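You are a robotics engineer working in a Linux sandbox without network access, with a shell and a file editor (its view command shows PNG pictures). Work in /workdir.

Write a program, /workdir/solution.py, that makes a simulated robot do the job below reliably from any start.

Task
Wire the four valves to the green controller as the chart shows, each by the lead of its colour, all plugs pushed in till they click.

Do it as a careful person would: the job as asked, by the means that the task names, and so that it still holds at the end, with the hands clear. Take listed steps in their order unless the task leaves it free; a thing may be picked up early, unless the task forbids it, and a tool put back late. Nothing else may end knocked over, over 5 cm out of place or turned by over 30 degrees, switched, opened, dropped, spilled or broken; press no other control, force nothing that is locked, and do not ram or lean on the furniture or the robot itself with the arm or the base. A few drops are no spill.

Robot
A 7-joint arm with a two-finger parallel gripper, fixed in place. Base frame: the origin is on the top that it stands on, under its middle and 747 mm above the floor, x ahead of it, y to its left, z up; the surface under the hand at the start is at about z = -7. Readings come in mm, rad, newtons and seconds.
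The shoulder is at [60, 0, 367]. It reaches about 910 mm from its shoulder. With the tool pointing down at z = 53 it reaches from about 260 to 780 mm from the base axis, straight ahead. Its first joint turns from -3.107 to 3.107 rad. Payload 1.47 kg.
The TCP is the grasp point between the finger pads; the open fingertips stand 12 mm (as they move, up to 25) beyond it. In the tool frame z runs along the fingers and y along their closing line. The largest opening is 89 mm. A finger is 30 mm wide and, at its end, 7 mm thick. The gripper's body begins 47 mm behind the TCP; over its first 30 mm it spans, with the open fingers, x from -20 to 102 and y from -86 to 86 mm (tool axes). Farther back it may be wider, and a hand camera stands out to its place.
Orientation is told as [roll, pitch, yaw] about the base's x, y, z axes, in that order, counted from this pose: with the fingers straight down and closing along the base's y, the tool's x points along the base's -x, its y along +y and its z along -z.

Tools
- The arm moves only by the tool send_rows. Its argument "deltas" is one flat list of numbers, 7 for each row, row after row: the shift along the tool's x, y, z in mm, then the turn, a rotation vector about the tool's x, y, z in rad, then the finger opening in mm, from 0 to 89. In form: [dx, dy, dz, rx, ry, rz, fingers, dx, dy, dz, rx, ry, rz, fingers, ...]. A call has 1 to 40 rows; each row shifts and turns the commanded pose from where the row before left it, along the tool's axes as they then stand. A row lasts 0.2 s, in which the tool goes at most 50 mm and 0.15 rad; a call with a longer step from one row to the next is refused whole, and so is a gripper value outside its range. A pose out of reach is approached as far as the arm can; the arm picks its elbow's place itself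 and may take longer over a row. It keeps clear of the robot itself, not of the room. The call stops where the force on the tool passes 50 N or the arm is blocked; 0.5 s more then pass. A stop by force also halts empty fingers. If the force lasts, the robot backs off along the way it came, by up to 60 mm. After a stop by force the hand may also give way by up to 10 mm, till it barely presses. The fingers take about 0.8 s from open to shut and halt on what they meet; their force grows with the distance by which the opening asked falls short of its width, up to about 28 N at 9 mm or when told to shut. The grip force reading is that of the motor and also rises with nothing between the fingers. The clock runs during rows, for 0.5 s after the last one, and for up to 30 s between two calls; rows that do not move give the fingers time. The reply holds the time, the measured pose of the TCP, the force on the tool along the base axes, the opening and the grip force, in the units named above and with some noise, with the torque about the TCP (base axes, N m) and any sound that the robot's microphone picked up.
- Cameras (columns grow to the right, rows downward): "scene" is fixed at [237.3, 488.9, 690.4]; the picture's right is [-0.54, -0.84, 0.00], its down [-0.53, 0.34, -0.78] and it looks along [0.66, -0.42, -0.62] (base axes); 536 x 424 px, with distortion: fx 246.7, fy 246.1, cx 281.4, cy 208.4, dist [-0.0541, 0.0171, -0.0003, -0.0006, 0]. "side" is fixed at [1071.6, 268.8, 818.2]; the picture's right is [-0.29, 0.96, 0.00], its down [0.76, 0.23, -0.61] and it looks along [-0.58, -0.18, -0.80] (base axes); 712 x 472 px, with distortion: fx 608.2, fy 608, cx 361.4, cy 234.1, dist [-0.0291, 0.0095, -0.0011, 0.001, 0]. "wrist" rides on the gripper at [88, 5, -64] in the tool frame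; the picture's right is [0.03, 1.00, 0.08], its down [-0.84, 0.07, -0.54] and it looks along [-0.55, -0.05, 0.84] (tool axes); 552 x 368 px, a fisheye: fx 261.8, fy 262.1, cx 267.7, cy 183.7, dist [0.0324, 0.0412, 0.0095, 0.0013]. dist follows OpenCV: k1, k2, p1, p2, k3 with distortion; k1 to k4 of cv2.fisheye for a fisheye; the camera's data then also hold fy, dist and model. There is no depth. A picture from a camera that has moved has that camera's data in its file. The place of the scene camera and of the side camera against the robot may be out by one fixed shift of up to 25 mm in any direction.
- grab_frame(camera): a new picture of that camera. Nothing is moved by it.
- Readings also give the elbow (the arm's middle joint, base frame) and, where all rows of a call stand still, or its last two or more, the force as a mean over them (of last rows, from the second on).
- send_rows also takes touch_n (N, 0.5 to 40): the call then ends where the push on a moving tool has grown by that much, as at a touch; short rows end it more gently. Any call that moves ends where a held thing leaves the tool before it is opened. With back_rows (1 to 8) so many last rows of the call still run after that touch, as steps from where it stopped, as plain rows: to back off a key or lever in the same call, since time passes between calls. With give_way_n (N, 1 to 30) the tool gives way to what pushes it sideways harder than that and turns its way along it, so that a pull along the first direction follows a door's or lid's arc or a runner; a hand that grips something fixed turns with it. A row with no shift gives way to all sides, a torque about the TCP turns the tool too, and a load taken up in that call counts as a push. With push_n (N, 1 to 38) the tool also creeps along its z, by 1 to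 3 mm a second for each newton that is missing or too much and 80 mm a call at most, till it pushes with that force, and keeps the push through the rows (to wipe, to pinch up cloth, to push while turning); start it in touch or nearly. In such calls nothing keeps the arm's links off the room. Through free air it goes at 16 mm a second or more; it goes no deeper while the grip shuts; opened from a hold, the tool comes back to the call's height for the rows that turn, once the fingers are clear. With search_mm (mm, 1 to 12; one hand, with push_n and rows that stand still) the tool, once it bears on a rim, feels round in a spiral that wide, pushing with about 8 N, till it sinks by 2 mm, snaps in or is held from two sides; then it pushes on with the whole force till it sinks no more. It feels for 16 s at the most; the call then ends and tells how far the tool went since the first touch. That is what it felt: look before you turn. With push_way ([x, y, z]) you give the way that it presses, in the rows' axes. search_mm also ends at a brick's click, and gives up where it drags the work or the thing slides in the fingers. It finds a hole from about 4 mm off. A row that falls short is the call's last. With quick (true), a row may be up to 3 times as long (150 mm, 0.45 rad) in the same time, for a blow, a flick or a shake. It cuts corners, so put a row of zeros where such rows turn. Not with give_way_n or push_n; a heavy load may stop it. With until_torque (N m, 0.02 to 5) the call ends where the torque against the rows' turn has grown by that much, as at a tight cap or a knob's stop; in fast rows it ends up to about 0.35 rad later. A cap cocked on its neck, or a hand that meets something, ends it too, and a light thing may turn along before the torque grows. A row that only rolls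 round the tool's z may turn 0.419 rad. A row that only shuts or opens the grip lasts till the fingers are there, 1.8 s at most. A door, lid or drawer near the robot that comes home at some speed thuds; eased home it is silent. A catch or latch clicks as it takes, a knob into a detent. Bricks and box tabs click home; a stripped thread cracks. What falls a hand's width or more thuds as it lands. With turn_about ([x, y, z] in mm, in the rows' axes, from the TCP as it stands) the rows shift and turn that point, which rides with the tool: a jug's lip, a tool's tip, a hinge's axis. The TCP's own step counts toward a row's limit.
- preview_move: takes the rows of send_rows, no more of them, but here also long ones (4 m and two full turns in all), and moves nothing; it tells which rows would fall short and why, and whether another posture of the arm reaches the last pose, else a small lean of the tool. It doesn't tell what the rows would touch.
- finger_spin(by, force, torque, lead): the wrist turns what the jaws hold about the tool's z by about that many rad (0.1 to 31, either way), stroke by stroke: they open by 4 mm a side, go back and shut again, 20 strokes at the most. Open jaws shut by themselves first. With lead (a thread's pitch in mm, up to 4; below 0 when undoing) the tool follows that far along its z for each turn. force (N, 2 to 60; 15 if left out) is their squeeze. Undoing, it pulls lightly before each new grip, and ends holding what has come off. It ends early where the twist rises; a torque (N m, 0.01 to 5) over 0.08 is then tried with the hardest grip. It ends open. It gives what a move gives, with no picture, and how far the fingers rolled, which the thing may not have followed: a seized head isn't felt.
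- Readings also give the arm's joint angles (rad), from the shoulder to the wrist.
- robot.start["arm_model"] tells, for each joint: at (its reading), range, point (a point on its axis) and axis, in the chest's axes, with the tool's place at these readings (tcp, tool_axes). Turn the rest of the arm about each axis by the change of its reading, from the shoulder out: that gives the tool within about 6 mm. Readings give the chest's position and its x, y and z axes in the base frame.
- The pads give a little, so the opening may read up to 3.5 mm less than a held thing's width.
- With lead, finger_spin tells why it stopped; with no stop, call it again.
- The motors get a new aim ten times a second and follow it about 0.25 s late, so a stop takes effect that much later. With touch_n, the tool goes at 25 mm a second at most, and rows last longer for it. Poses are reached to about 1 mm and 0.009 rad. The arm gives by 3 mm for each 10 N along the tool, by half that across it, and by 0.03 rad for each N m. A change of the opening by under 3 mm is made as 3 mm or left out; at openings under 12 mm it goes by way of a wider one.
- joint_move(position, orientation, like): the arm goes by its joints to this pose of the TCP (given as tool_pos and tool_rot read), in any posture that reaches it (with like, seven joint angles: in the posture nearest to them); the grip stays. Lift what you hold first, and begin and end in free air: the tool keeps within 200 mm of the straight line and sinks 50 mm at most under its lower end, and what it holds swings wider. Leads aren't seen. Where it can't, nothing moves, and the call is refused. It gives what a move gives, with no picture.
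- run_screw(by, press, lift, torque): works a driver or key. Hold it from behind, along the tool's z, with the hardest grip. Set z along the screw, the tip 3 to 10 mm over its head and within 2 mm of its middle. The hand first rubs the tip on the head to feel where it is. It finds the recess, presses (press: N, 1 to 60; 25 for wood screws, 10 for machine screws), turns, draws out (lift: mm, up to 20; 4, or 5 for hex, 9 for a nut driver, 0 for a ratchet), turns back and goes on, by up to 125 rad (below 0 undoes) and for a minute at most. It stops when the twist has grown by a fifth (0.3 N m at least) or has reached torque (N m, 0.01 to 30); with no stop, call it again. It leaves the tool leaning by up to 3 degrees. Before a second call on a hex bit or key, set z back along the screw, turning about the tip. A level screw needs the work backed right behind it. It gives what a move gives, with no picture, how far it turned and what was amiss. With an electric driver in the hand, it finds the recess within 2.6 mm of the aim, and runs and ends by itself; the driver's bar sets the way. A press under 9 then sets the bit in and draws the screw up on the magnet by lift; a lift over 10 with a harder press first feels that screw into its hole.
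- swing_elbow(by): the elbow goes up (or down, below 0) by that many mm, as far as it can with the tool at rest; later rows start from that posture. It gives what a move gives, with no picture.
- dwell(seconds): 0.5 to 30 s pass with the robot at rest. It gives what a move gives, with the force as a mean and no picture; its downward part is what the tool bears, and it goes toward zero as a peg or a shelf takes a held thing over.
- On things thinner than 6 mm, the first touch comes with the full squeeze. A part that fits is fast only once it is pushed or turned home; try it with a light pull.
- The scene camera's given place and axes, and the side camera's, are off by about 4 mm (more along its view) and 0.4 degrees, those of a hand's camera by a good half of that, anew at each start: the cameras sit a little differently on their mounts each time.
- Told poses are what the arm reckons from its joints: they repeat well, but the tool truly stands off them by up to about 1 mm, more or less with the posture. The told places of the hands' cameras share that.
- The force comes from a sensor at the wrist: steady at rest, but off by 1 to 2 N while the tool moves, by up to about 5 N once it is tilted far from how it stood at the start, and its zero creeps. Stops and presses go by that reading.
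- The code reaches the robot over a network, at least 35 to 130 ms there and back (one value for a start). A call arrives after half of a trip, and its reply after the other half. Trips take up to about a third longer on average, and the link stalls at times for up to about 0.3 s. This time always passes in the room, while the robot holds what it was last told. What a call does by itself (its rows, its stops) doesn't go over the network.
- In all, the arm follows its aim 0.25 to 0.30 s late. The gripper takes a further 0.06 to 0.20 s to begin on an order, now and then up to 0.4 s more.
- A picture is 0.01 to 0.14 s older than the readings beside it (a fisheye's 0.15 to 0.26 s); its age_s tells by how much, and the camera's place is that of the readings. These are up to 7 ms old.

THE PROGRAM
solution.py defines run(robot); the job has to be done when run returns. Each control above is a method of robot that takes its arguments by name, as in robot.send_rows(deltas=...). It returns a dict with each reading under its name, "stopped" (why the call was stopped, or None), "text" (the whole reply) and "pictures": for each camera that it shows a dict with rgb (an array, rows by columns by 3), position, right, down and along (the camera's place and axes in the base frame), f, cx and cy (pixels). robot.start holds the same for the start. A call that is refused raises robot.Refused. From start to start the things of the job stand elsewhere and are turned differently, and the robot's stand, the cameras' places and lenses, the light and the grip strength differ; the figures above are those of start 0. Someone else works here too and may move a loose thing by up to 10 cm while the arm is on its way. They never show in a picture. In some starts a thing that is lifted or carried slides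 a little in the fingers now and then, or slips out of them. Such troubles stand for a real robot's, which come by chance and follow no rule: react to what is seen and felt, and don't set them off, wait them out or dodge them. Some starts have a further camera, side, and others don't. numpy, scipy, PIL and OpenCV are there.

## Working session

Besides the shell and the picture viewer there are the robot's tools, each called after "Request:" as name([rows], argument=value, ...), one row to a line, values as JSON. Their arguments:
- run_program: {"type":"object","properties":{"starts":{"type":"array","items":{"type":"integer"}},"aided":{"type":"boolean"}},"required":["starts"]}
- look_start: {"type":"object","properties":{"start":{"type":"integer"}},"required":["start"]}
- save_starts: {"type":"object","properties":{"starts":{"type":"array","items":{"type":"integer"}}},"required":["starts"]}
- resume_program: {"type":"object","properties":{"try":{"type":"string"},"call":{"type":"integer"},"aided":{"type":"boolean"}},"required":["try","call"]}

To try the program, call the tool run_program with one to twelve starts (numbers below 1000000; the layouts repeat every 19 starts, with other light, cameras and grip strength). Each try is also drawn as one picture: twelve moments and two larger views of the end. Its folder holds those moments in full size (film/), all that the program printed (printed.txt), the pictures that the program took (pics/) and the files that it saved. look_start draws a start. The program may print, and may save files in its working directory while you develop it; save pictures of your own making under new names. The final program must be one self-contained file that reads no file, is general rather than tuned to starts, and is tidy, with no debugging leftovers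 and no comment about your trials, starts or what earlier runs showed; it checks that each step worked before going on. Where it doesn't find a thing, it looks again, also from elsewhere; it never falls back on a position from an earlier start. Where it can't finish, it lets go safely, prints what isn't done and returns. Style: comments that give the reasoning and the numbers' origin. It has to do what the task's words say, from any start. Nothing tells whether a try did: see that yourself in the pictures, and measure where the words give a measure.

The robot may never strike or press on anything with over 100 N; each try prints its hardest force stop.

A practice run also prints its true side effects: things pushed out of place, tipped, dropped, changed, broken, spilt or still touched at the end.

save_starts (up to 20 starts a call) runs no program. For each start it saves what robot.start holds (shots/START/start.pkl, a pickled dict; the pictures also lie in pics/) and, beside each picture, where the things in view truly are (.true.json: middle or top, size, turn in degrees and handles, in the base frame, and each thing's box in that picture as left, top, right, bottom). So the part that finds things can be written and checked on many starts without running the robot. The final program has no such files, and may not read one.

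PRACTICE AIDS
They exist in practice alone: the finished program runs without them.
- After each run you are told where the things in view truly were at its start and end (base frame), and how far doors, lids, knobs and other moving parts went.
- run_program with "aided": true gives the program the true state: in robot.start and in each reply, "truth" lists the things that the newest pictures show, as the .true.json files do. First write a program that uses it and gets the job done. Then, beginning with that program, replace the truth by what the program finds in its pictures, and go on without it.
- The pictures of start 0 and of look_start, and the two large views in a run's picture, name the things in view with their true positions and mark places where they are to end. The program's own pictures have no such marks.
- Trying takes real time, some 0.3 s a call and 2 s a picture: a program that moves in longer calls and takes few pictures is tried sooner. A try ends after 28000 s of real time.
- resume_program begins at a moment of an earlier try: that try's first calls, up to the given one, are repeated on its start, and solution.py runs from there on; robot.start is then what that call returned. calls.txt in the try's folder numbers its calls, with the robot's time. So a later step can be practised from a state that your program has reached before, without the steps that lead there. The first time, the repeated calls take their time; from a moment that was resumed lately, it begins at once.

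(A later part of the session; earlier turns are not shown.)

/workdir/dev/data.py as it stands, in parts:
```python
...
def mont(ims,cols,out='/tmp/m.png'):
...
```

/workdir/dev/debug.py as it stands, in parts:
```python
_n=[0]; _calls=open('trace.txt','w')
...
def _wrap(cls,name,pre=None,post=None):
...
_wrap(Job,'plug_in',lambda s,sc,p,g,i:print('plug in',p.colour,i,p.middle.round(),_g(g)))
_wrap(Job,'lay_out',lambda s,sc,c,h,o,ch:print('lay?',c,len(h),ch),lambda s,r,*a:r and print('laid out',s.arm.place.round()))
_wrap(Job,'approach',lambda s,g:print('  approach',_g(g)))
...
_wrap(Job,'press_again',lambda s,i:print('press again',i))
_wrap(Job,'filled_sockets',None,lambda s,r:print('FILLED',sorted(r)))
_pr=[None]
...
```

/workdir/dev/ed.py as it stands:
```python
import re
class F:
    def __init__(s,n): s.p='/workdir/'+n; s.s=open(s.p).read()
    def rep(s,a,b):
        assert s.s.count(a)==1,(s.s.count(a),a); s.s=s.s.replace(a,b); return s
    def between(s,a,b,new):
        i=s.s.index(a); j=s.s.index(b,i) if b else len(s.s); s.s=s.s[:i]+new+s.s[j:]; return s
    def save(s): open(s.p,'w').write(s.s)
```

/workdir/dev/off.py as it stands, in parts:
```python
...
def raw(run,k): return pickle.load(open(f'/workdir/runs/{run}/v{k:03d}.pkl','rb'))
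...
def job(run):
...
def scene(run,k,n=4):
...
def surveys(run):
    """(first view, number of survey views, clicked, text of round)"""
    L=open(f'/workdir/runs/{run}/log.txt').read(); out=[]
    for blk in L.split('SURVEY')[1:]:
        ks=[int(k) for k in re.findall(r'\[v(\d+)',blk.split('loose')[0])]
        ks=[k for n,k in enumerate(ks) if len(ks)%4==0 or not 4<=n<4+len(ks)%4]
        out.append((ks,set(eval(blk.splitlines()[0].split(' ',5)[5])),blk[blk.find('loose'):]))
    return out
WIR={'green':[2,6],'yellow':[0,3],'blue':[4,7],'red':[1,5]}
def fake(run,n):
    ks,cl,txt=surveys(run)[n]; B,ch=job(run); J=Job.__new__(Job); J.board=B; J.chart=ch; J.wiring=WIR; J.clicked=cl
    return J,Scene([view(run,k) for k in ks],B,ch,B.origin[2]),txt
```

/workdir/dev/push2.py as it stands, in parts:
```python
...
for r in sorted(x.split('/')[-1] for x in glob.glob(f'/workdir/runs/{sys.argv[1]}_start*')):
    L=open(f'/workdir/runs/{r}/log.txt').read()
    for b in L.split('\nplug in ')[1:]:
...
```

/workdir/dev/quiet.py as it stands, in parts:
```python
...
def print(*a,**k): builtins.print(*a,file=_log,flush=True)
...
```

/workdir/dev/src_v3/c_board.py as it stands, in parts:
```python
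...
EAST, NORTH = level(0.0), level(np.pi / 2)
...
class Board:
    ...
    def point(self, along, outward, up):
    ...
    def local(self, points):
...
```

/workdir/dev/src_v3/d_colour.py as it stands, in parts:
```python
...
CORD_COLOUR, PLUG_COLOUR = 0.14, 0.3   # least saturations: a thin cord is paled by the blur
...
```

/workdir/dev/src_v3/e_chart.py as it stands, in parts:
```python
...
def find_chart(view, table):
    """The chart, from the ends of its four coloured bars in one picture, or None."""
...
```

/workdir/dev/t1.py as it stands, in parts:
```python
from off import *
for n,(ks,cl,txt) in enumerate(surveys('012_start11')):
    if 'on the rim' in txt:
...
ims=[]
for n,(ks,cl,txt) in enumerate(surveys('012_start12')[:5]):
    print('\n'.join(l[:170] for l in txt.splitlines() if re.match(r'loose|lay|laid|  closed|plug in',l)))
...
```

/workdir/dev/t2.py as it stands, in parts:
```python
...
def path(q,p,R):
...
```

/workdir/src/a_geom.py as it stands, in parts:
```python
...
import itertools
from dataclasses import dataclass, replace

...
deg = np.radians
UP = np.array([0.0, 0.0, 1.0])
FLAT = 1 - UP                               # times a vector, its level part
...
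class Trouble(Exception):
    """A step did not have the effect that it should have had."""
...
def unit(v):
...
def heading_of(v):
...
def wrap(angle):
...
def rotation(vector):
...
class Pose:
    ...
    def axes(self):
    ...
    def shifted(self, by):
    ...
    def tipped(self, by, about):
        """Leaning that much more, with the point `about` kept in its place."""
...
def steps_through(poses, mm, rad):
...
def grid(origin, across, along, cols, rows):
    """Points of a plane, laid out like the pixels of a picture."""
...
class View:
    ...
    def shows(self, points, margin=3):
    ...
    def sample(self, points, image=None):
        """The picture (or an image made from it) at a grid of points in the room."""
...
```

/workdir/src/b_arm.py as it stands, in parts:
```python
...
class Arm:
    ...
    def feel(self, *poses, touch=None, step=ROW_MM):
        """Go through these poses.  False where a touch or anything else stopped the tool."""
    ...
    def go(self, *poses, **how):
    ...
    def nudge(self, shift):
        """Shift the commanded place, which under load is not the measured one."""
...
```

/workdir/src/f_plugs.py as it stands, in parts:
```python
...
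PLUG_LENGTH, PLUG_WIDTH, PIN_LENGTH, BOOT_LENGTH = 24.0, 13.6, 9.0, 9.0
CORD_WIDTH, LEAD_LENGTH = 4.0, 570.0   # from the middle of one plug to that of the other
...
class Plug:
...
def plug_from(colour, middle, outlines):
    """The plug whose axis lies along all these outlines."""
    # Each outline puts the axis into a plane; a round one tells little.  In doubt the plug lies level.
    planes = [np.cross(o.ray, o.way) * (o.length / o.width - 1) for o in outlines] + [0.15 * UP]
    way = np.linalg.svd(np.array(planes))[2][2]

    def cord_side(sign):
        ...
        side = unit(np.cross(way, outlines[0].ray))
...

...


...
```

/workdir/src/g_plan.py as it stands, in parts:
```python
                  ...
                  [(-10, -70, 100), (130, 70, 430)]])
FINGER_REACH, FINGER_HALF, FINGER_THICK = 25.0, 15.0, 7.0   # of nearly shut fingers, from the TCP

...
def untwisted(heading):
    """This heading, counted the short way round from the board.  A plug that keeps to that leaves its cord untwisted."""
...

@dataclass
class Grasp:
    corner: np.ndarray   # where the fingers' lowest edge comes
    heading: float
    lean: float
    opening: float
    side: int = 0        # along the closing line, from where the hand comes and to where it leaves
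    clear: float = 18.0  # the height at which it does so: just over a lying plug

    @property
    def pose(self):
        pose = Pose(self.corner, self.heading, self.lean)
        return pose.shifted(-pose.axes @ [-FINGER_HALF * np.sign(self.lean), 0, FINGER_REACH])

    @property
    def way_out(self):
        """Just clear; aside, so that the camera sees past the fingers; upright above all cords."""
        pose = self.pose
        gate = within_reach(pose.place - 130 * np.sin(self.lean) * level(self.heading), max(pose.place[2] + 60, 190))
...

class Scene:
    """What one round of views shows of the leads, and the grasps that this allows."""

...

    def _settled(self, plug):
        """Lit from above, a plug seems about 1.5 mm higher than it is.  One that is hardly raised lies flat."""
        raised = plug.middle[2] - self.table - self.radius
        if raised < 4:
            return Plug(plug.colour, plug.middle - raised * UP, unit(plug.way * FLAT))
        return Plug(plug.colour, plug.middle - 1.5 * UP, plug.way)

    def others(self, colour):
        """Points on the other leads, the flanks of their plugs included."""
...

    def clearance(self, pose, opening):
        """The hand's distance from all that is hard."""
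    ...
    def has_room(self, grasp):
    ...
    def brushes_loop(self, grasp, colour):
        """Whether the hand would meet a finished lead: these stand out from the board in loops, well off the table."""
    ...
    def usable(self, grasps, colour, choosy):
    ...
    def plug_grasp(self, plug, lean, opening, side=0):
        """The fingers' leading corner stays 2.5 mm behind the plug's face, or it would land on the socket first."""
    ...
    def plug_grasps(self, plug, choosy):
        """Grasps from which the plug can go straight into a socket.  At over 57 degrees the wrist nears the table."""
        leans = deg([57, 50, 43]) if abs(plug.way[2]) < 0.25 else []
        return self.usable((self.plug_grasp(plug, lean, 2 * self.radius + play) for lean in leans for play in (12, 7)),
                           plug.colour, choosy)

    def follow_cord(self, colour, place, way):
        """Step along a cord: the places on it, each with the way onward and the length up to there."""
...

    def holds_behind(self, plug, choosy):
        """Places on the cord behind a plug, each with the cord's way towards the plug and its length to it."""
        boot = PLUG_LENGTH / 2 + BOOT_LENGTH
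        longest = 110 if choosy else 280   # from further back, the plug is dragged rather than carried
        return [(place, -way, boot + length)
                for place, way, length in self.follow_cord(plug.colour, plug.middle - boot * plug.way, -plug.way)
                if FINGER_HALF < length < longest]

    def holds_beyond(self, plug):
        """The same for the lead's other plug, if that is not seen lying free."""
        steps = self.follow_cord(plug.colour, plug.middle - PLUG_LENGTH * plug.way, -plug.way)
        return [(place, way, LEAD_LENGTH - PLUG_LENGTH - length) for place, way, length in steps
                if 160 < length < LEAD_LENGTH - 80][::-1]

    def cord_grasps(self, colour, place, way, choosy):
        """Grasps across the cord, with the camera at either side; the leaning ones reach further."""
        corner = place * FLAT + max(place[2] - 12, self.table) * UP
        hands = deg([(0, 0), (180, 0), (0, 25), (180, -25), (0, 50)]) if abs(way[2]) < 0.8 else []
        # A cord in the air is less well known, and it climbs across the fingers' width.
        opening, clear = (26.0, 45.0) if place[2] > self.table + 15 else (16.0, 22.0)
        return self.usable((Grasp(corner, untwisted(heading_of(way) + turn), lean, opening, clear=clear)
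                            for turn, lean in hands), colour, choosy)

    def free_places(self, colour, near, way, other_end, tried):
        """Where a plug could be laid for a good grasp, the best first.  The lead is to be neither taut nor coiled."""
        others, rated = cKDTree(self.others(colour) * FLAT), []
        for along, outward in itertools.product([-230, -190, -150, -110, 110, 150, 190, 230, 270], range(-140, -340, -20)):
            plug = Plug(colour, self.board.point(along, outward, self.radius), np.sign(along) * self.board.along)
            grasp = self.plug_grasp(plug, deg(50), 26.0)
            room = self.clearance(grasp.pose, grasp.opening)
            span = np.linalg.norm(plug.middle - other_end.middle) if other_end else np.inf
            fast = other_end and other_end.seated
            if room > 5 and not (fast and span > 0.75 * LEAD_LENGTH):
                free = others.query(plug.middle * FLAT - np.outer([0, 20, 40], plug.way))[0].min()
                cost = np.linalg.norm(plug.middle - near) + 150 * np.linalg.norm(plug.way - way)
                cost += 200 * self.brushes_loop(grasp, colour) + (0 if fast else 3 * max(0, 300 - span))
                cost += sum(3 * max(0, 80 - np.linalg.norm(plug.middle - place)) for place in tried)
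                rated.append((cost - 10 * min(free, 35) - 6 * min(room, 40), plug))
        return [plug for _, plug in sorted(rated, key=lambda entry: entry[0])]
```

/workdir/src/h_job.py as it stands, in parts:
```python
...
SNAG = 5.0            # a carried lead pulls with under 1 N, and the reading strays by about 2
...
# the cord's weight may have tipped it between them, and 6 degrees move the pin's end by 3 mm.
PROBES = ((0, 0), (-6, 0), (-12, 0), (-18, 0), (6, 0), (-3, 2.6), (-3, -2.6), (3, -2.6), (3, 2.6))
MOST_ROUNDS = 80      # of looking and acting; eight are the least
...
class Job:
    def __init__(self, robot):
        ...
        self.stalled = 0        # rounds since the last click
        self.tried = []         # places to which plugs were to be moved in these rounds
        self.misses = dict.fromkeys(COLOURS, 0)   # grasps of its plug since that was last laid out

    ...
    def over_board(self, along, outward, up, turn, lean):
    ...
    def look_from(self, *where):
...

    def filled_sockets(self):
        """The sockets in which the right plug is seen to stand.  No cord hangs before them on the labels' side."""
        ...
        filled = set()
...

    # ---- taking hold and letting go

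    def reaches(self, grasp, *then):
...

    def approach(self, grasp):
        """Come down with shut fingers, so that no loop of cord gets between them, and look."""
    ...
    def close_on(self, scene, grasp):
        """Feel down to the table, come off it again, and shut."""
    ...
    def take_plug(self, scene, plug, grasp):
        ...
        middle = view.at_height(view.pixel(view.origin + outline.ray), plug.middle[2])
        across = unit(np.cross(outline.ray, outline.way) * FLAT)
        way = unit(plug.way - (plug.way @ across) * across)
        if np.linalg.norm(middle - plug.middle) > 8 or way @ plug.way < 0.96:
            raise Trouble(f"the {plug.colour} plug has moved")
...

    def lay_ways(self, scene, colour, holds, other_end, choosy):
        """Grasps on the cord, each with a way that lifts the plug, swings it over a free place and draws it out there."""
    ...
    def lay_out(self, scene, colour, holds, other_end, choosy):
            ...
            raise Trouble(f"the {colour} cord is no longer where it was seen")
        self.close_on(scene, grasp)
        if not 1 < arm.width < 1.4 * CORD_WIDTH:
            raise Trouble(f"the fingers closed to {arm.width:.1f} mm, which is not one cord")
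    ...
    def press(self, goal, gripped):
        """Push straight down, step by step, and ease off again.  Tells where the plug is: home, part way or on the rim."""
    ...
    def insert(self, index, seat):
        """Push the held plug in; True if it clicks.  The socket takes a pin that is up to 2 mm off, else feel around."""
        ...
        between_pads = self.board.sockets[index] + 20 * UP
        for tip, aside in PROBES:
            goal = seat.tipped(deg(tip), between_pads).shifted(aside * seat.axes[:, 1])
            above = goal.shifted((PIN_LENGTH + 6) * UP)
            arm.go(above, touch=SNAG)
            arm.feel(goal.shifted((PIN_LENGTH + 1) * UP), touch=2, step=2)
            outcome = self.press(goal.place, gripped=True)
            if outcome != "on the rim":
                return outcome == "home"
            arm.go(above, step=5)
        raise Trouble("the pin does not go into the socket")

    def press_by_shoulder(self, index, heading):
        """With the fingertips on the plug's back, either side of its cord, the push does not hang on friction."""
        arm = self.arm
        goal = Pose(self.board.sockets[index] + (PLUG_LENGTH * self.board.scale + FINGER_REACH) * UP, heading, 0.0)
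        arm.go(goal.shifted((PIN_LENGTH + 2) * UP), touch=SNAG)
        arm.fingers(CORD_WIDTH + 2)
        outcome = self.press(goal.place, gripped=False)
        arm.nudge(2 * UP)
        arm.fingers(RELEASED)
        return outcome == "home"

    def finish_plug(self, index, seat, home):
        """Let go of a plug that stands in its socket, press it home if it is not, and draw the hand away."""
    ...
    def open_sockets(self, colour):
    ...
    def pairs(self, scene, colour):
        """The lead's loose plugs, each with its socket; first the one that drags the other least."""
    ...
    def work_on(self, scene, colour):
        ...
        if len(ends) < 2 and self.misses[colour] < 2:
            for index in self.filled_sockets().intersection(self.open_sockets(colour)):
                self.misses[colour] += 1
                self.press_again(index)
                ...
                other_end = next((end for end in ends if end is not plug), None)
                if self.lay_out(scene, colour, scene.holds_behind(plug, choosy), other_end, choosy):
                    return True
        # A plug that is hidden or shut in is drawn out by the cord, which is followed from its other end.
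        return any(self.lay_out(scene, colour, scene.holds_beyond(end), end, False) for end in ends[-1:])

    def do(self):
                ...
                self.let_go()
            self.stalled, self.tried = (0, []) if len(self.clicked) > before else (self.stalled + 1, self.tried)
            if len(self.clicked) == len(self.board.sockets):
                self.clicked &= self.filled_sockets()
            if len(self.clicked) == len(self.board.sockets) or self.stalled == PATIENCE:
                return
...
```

```bash
cd /workdir/dev && cp -r ../src src_v4 && cat > x.py <<'EOF'
from ed import F
F('src/f_plugs.py').rep("[0.15 * UP]","[0.12 * UP]").save()
g=F('src/g_plan.py')
g.between('    def _settled','    def others','''    def _settled(self, plug):
        """Height is seen to 4 mm and pitch to 0.06 rad.  Within that, a plug lies flat, or has one end on the table."""
        way = plug.way if abs(plug.way[2]) > 0.06 else unit(plug.way * FLAT)
        raised = plug.middle[2] - self.table - self.radius * np.hypot(*way[:2]) - PLUG_LENGTH / 2 * abs(way[2])
        return Plug(plug.colour, plug.middle - (raised if raised < 4 else 1) * UP, way)

''')
g.rep('''        leans = deg([57, 50, 43]) if abs(plug.way[2]) < 0.25 else []
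''','''        pitch = np.arcsin(plug.way[2])
        leans = deg([57, 50, 43]) + min(pitch, 0) if -0.6 < pitch < 0.25 else []
''')
g.rep('''class Scene:''','''@dataclass
class Hold:
    """A place on a cord by which a plug can be moved."""
    place: np.ndarray
    way: np.ndarray   # of the cord there, towards the plug
    length: float     # of the cord from there to the plug
    plug: Plug


@dataclass
class Laying:
    """Where to put a hold down, by how much to turn it, and how the plug should then lie."""
    place: np.ndarray
    turn: float
    plug: Plug


class Scene:''')
g.rep('''FINGER_REACH, FINGER_HALF''','''CARRYING = 110.0   # a cord held up to this far from its plug carries it; from further back it drags it
FINGER_REACH, FINGER_HALF''')
g.between('    def holds_behind',None,'''    def holds_behind(self, plug, choosy):
        """Holds on the cord behind a plug, the nearest first."""
        boot = PLUG_LENGTH / 2 + BOOT_LENGTH
        return [Hold(place, -way, boot + length, plug)
                for place, way, length in self.follow_cord(plug.colour, plug.middle - boot * plug.way, -plug.way)
                if FINGER_HALF < length < (CARRYING if choosy else 300) - boot]

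    def holds_beyond(self, end):
        """Holds for the lead's other plug, which is taken to lie where the cord is last seen."""
        steps = list(self.follow_cord(end.colour, end.middle - PLUG_LENGTH * end.way, -end.way - self.board.outward * end.seated))
        return [Hold(place, way, LEAD_LENGTH - PLUG_LENGTH - length, Plug(end.colour, *steps[-1][:2]))
                for place, way, length in steps[-3::-1] if length > 160]

    def cord_grasps(self, hold, choosy):
        """Grasps across the cord, with the camera at either side; the leaning ones reach further."""
        corner = hold.place * FLAT + max(hold.place[2] - 12, self.table) * UP
        hands = deg([(0, 0), (180, 0), (0, 25), (180, -25), (0, 50)]) if abs(hold.way[2]) < 0.8 else []
        # A cord in the air is less well known, and it climbs across the fingers' width.
        opening, clear = (26.0, 45.0) if hold.place[2] > self.table + 15 else (16.0, 22.0)
        return self.usable((Grasp(corner, untwisted(heading_of(hold.way) + turn), lean, opening, clear=clear)
                            for turn, lean in hands), hold.plug.colour, choosy)

    def layings(self, hold):
        """What can be done with a hold, for places all over the table between the board and the chart."""
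        plug, out = hold.plug, (hold.plug.middle - hold.place) * FLAT
        for along, outward in itertools.product(range(-230, 280, 40), range(-140, -340, -20)):
            place = self.board.point(along, outward, 0) * FLAT + self.table * UP
            if hold.length > CARRYING:   # the plug trails behind
                way = unit((plug.middle - place) * FLAT)
                middle = place + np.linalg.norm(out) * way + self.radius * UP
                if (plug.middle - middle) @ way > 50:
                    yield Laying(place, wrap(heading_of(way) - heading_of(hold.way)), Plug(plug.colour, middle, way))
            elif abs(along) > 100:   # the short piece of cord keeps its bends; the plug is to point along the board
                way = np.sign(along) * self.board.along
                turn = untwisted(heading_of(way)) - untwisted(heading_of(plug.way))
                yield Laying(place - rotation(turn * UP) @ out, turn, Plug(plug.colour, place + self.radius * UP, way))

    def best_layings(self, hold, other_end, tried):
        """Those that leave the most room round the plug for the least moving, with the lead neither taut nor coiled."""
        others, rated = cKDTree(self.others(hold.plug.colour) * FLAT), []
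        for laying in self.layings(hold):
            plug = laying.plug
            grasp = self.plug_grasp(plug, deg(50), 26.0)
            room = self.clearance(grasp.pose, grasp.opening)
            if (room < 5 and hold.length <= CARRYING) or pulls_taut(hold, laying.place, other_end):
                continue
            free = others.query(plug.middle * FLAT - np.outer([0, 20, 40], plug.way))[0].min()
            span = np.linalg.norm(plug.middle - other_end.middle) if other_end and not other_end.seated else np.inf
            # All is reckoned in mm of moving.
            cost = (np.linalg.norm(plug.middle - hold.plug.middle) + 100 * abs(laying.turn) + 3 * max(0, 300 - span)
                    + 200 * self.brushes_loop(grasp, plug.colour) - 10 * min(free, 35) - 6 * min(room, 40)
                    + 2 * sum(max(0, 80 - np.linalg.norm(plug.middle - place)) for place in tried))
            rated.append((cost, laying))
        return [laying for _, laying in sorted(rated, key=lambda entry: entry[0])[:12]]


def pulls_taut(hold, place, other_end):
    """Whether the cord would tug at its seated end, from which it rises straight for 40 mm.  60 mm are kept to spare."""
    return (other_end is not None and other_end.seated
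            and np.linalg.norm(place - other_end.middle - 40 * UP) > LEAD_LENGTH - hold.length - 60)


''').save()
h=F('src/h_job.py')
h.between('    def lay_ways','''        self.close_on(scene, grasp)
        if not 1''','''    def lay_ways(self, scene, holds, other_end, choosy):
        """Grasps on the cord, each with a way that lifts the plug, swings it over a free place and draws it out there."""
        for hold in holds:
            grasps = list(scene.cord_grasps(hold, choosy))
            layings = scene.best_layings(hold, other_end, self.tried[hold.plug.colour]) if grasps else []
            hanging = min(hold.length, 160)   # lifted any higher, the cord would swing its other plug round
            lift = (20 + 0.7 * hanging) * UP
            for grasp in grasps:
                for laying in layings:
                    drop = Grasp(laying.place, grasp.heading + laying.turn, grasp.lean / 2, grasp.opening)
                    poses = [grasp.pose.shifted(np.maximum(lift - (hold.place[2] - scene.table) * UP, 0)),
                             drop.pose.shifted(lift + 0.5 * hanging * unit(laying.plug.middle - laying.place)), drop.pose]
                    if scene.has_room(drop) and all(scene.clearance(pose, CORD_WIDTH) > 4
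                                                    for pose in steps_through(poses, 20.0, 0.2)):
                        yield hold, laying, grasp, poses, drop
                        break

    def lay_out(self, scene, holds, other_end, choosy):
        arm = self.arm
        for hold, laying, grasp, poses, drop in self.lay_ways(scene, holds, other_end, choosy):
            if self.reaches(grasp, *poses):
                break
        else:
            return False
        colour, steps = hold.plug.colour, np.arange(-4.0, 5)
        self.tried[colour].append(laying.plug.middle)
        view = self.approach(grasp)
        if view.sample(grid(hold.place, EAST, NORTH, steps, steps), view.colours[colour]).max() < PLUG_COLOUR:
            raise Trouble(f"the {colour} cord is no longer where it was seen")
''')
h.rep("self.lay_out(scene, colour, scene.holds_behind","self.lay_out(scene, scene.holds_behind").rep("self.lay_out(scene, colour, scene.holds_beyond","self.lay_out(scene, scene.holds_beyond")
h.rep('''        self.tried = []         # places to which plugs were to be moved in these rounds
''','''        self.tried = defaultdict(list)   # by colour, the places where a plug was to be laid in these rounds
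''').rep('''            self.stalled, self.tried = (0, []) if len(self.clicked) > before else (self.stalled + 1, self.tried)
''','''            self.stalled += 1
            if len(self.clicked) > before:
                self.stalled = 0
                self.tried.clear()
''')
h.rep('''        across = unit(np.cross(outline.ray, outline.way) * FLAT)
        way = unit(plug.way - (plug.way @ across) * across)
''','''        normal, aside = np.cross(outline.ray, outline.way), np.cross(UP, plug.way)
        way = unit(plug.way - (plug.way @ normal) / (aside @ normal) * aside)   # swung round into the outline's plane
''')
h.rep("PROBES = ((0, 0), (-6, 0), (-12, 0), (-18, 0), (6, 0), (-3, 2.6)","PROBES = ((0, 0), (-6, 0), (6, 0), (-12, 0), (12, 0), (-3, 2.6)")
h.between('''        for tip, aside in PROBES:''','    def press_by_shoulder','''        for tip, aside in PROBES:
            goal = seat.tipped(deg(tip), between_pads).shifted(aside * seat.axes[:, 1])
            if goal.lean < deg(-60):   # the camera would near the table
                continue
            above = goal.shifted((PIN_LENGTH + 6) * UP)
            arm.go(above, touch=SNAG)
            arm.feel(goal.shifted((PIN_LENGTH + 1) * UP), touch=2, step=2)
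            outcome = self.press(goal.place, gripped=True)
            if outcome == "home" or (outcome == "part way" and self.pin_is_caught()):
                return outcome == "home"
            arm.go(above, step=5)
        raise Trouble("the pin does not go into the socket")

    def pin_is_caught(self):
        """A pin in its socket resists to both sides.  One that does not would fall among the valves if it were let go."""
        arm, forces = self.arm, []
        aside = arm.axes[:, 1]
        for shift in (1.5, -3.0, 1.5):
            arm.nudge(shift * aside)
            forces.append(arm.force @ aside)
        return forces[1] - forces[0] > 5

''')
h.between('    def filled_sockets','    # ---- taking hold','''    def plugs_seen(self):
        """For each socket, how much of a plug of the right colour is seen to stand in it, from the labels' side."""
        self.arm.go(self.over_board(0, -60, 250, 0, 0))
        views = [self.look_from(along, 20, 210, 20, -30) for along in (-210, -140, -20, 110)]
        self.arm.go(self.over_board(0, -100, 280, 0, 0))
        shares = {}
        for colour, sockets in self.wiring.items():
            for index in sockets:
                body = self.board.sockets[index] + np.outer(np.arange(2.0, PLUG_LENGTH - 3), UP)[None]
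                shares[index] = np.mean([view.sample(body, view.colours[colour]) > PLUG_COLOUR
                                         for view in views if view.shows(body).all()] or 0)
        return shares

''')
h.rep('''            for index in self.filled_sockets().intersection(self.open_sockets(colour)):
                self.misses''','''            seen = self.plugs_seen()
            index = max(self.open_sockets(colour), key=seen.get)
            if seen[index] > 0.8:   # a plug that lies there fills the place from one side only
                self.misses''')
h.rep('''                self.clicked &= self.filled_sockets()
''','''                self.clicked = {index for index, share in self.plugs_seen().items() if share > 0.3}   # cords hide parts
''').save()
F('src/a_geom.py').rep("from dataclasses","from collections import defaultdict\nfrom dataclasses").save()
F('dev/debug.py').rep("lambda s,sc,c,h,o,ch:print('lay?',c,len(h),ch)","lambda s,sc,h,o,ch:print('lay?',h[0].plug.colour if h else None,len(h),ch)").rep("_wrap(Job,'filled_sockets',None,lambda s,r:print('FILLED',sorted(r)))","_wrap(Job,'plugs_seen',None,lambda s,r:print('FILLED',np.array([r[i] for i in range(8)])))\n_wrap(Job,'pin_is_caught',None,lambda s,r:print('free: caught',r,'call',_n[0]))").rep("print('laid out',s.arm.place.round())","print('laid out',s.tried[a[1][0].plug.colour][-1].round())").save()
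F('dev/off.py').rep("J.clicked=cl","J.clicked=cl; J.tried=defaultdict(list)").save()
EOF
python3 x.py; cd ..; ./build.sh dev/quiet.py dev/debug.py; cd dev; cat > x.py <<'EOF'
from off import *
import time
for r in sorted(x.split('/')[-1] for x in glob.glob('/workdir/runs/01[234]_start*')):
    L=open(f'/workdir/runs/{r}/log.txt').read().splitlines(); B,ch=job(r); S={True:[1],False:[0]}
    for i in [i for i,l in enumerate(L) if l.startswith('FILLED')][:8]:
        ks=[int(k) for k in re.findall(r'\[v(\d+)',' '.join(L[i-4:i]))]; V=[view(r,k) for k in ks]
        for c,I in WIR.items():
            for j in I:
                body=B.sockets[j]+np.outer(np.arange(2.0, PLUG_LENGTH - 3), UP)[None]
                tr=any(c in t['name'] and 'plug' in t['name'] and np.linalg.norm(np.array(t['centre'])-B.sockets[j]-8*UP)<5 for v in V for t in v.d['truth'])
                S[tr].append(np.mean([v.sample(body,v.colours[c])>PLUG_COLOUR for v in V if v.shows(body).all()]))
    print(r[9:],round(min(S[True]),2),round(max(S[False]),2),end=' | ')
print()
for r,n,c in [('014_start31',8,'red'),('014_start31',20,'red'),('014_start32',24,'green'),('012_start11',32,'blue'),('012_start12',6,'red'),('012_start13',5,'yellow'),('012_start13',5,'green'),('012_start12',18,'red'),('013_start29',3,'yellow'),('013_start35',4,'red')]:
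    J,sc,txt=fake(r,n); B=J.board; t0=time.time(); pairs=J.pairs(sc,c)
    ends=[p for p,_ in pairs]+[Plug(c,B.sockets[i]+12*UP,-UP,True) for i in J.clicked&set(WIR[c])]
    print(r,n,c,[B.local(e.middle).round() for e in ends])
    opts=[(sc.holds_behind(p,False),next((e for e in ends if e is not p),None)) for p,_ in pairs]+[(sc.holds_beyond(e),e) for e in ends[-1:]]
    for H,o in opts:
        w=next(J.lay_ways(sc,H,o,False),None)
        print('   ',len(H),sum(bool(list(sc.cord_grasps(h,False))) for h in H),w and re.sub(' +',' ',f"L{w[0].length:.0f} {B.local(w[0].place).round()} -> {B.local(w[1].place).round()} turn {np.degrees(w[1].turn):.0f} plug {B.local(w[0].plug.middle).round()} -> {B.local(w[1].plug.middle).round()}"),round(time.time()-t0,1))
EOF
python3 x.py
```

```text
11 0.99 0.11 | 12 1 0 | 13 1 0.93 | 22 1 0 | 27 1 0 | 29 1 0 | 33 1 0 | 35 1 0 | 36 1 0 | 37 1 0 | 38 1 0 | 23 0.67 0 | 30 1 0 | 31 1 0 | 32 1 0 | 33 0.87 0 | 36 1 0 | 48 1 0 | 56 1 0 | 
014_start31 8 red [array([53.,  0., 73.])]
    12 0 None 0.3
014_start31 20 red [array([53.,  0., 73.])]
    0 0 None 0.0
014_start32 24 green [array([ -75., -180.,    7.]), array([156.,  -5.,  98.])]
    17 15 L49 [ -69. -223. 7.] -> [ -70. -184. 0.] turn 104 plug [ -75. -180. 7.] -> [-110. -200. 7.] 0.4
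    23 21 L53 [ -81. -211. 7.] -> [ -73. -190. 0.] turn 117 plug [ -72. -174. 2.] -> [-110. -200. 7.] 0.9
012_start11 32 blue [array([267.,  41.,  14.])]
    0 0 None 0.0
    0 0 None 0.0
012_start12 6 red [array([ 78., -56.,  57.])]
    18 0 None 0.5
    22 6 L118 [-202. -115. 43.] -> [-190. -200. 0.] turn -25 plug [-226. -24. 16.] -> [-209. -108. 7.] 1.1
012_start13 5 yellow [array([62., 42., 68.])]
    18 8 L194 [ 42. -112. 11.] -> [ 130. -220. 0.] turn 73 plug [62. 42. 68.] -> [ 91. -70. 7.] 0.7
    24 8 L199 [-124. -112. 12.] -> [-110. -240. 0.] turn -40 plug [-272. -33. 23.] -> [-213. -108. 7.] 1.6
012_start13 5 green [array([ 303., -188.,    7.])]
    18 10 L50 [ 257. -172. 3.] -> [ 200. -198. 0.] turn 17 plug [ 303. -188. 7.] -> [ 250. -200. 7.] 0.5
    23 8 L187 [ -57. -160. 12.] -> [ 90. -140. 0.] turn 1 plug [-59. -16. 66.] -> [-20. -48. 7.] 1.2
012_start12 18 red [array([ 78., -50.,  47.])]
    17 0 None 0.4
    23 5 L124 [-149. -113. 28.] -> [-150. -220. 0.] turn -43 plug [-196. -26. 28.] -> [-173. -124. 7.] 1.0
013_start29 3 yellow [array([-199., -171.,    7.]), array([-17.,  -0.,  70.])]
    16 3 L261 [ 50. -154. 2.] -> [ 130. -140. 0.] turn -15 plug [-199. -171. 7.] -> [-118. -163. 7.] 0.3
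    22 4 None 0.8
013_start35 4 red [array([-237., -131.,    7.]), array([54., -0., 74.])]
    18 8 L193 [ -53. -123. 2.] -> [ -30. -260. 0.] turn -20 plug [-237. -131. 7.] -> [-186. -163. 7.] 0.4
    0 0 None 0.4
```

```bash
cd /workdir/dev && python3 - <<'EOF'
from ed import F
F('src/g_plan.py').between('''        steps = list(self.follow_cord(end.colour''','    def cord_grasps','''        cord, bend = self.cords[end.colour], end.middle - 40 * end.way
        if len(cord) == 0:
            return []
        # The arch over a seated plug is seldom traced, so the cord is picked up beyond it.
        way = -self.board.outward if end.seated else -end.way
        first = cord[np.linalg.norm(cord - bend - 50 * way, axis=1).argmin()]
        before = 40 + np.linalg.norm(first - bend)
        steps = list(self.follow_cord(end.colour, first, unit(first - bend)))
        return [Hold(place, way, LEAD_LENGTH - before - length, Plug(end.colour, *steps[-1][:2]))
                for place, way, length in steps[:-2][::-1] if before + length > 180]

''').save()
from off import *
r='014_start23'; last_=None
for n,(ks,cl,txt) in enumerate(surveys(r)[:21]):
    T=[t for k in ks for t in raw(r,k)['truth'] if 'chart' in t['name']]
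    m=re.search(r'closed (.*)',txt); o=re.search(r'laid out (.*)|plug in \w+ \d',txt); b=re.search(r"'b': \[[^\]]*\]",txt)
    if n>=10: print(re.sub(' +',' ',f"{n} v{ks[0]} chart {np.round(T[0]['centre'][:2])} {T[0].get('turn') or T[0].get('turn_deg')} {b.group(0)[4:]} {m and m.group(1)} {o and o.group(0)}"))
EOF
python3 - <<'EOF'
import sys; sys.path.insert(0,'/workdir/dev')
from off import *
r='014_start23'; S=surveys(r)
ims=[cv2.resize(raw(r,S[n][0][j])['P']['rgb'],None,fx=.95,fy=.95) for n,j in ((0,2),(13,2),(14,2),(16,2),(18,2),(19,2))]
mont(ims,3)
EOF
```

```text
10 v70 chart [ 461. -275.] None [(332, -86, 0, -176), (868, -147, 0, 7)] [269. -62. -7.] [171. 57.] 27 -1 0.2 14.7 plug in red 1
11 v77 chart [ 461. -275.] None [(332, -86, 0, -177), (868, -147, 0, 7)] [380. -83. -7.] [187. 0.] 16 -1 0.2 3.6 laid out [334. -92. 201.]
12 v82 chart [ 405. -267.] None [(252, -90, 0, -158), (781, -148, 0, -10)] [297. -71. -7.] [202. 0.] 16 -1 0.0 3.6 laid out [346. -49. 200.]
13 v88 chart [ 401. -266.] None [(261, -49, 0, -157), (775, -148, 0, -10)] [269. -47. -7.] [203. 50.] 27 -1 0.2 14.7 plug in blue 4
14 v95 chart [ 401. -266.] None [(775, -144, 0, -9)] [ 727. -139. -7.] [-6. 0.] 16 1 0.6 3.1 laid out [675. -63. 200.]
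15 v100 chart [ 404. -267.] None [(750, -50, 0, 22)] [716. -64. -7.] [22. 0.] 16 1 0.4 3.1 laid out [607. -40. 200.]
16 v105 chart [ 404. -267.] None [(671, 9, 0, 36)] [631. -21. -7.] [37. 25.] 16 1 0.3 2.7 laid out [563. -38. 200.]
17 v110 chart [ 404. -267.] None [(605, 9, 0, 39)] [570. -26. -7.] [49. 25.] 16 1 0.0 2.7 laid out [642. -62. 200.]
18 v115 chart [ 404. -267.] None [(689, -57, 0, -27)] [680. -52. -7.] [-28. 43.] 27 1 0.6 14.7 plug in blue 7
19 v126 chart [ 536. -147.] None [] None None
20 v139 chart [ 617. -204.] None [] None None
```

View /tmp/m.png

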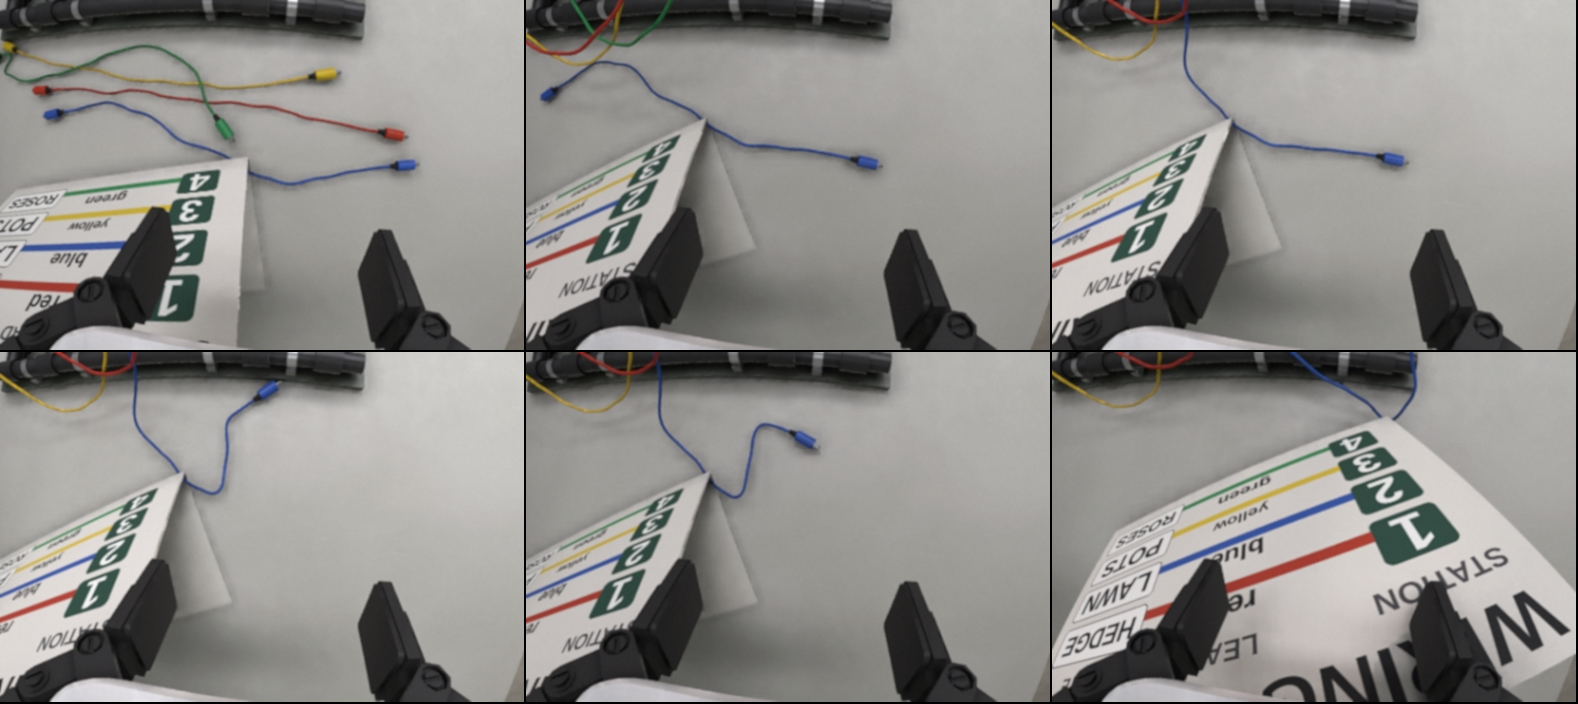

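```bash
cd /workdir/dev && python3 - <<'EOF'
from off import *
r='014_start23'; S=surveys(r); B,ch0=job(r)
ims=[raw(r,S[n][0][j])['P']['rgb'] for n,j in ((20,3),(-1,3))]
ch=find_chart(view(r,9),B.origin[2]); C=ch.foot-ch.right*200*ch.scale; print(C,ch.front,ch.scale)
for k in S[0][0][2:4]:
    v=view(r,k); st=np.arange(-92,92,.5); im=v.sample(grid(C,-ch.right,-ch.front,st[:300],st)); cv2.circle(im,(184,184),2,(255,0,0)); ims.append(im)
mont([ims[0],ims[1],np.hstack(ims[2:])],3)
print(open(f'/workdir/runs/{r}/log.txt').read()[:300]); print([l for l in open(f'/workdir/runs/{r}/log.txt') if 'SURVEY' in l][11])
EOF
```

```text
[ 653.86 -143.24   -7.  ] [-0.15  0.99  0.  ] 1.0556765030067674
SURVEY call 28 t 40.0 []
    [v10 call 33]
    [v11 call 36]
    [v12 call 39]
    [v13 call 42]
  loose {'r': [(306, -46, 0, 177), (848, -107, 0, -5)], 'y': [(219, 38, 0, 153), (750, -34, 0, 13)], 'g': [(621, -112, 0, -53), (177, 23, 0, -176)], 'b': [(335, -86, 0, -173), (868, -147, 0, 7)]}
plug in
SURVEY call 506 t 922.9 [0, 1, 2, 3, 5, 6]
```

View /tmp/m.png

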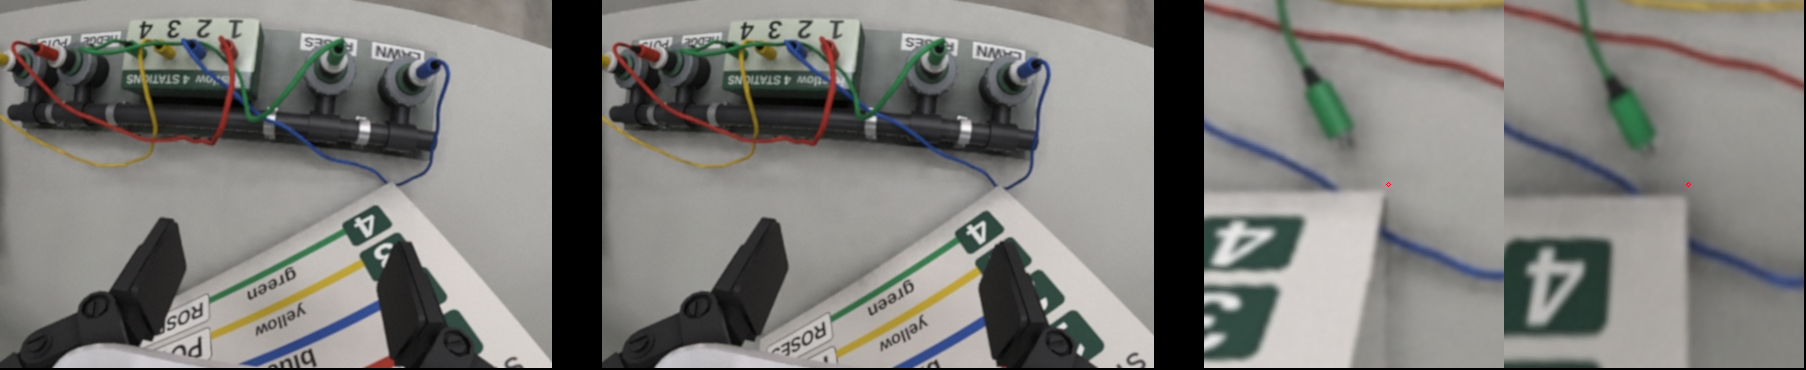

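```bash
cd /workdir && ls && cat build.sh && wc -l src/*.py
```

```text
__pycache__
build.sh
dev
pics
runs
shots
solution.py
src
start0
#!/bin/bash
cd /workdir; cat src/*.py "$@" > solution.py; python3 -m py_compile solution.py
  170 src/a_geom.py
   99 src/b_arm.py
  116 src/c_board.py
   28 src/d_colour.py
  122 src/e_chart.py
  150 src/f_plugs.py
  244 src/g_plan.py
  435 src/h_job.py
 1364 total
```

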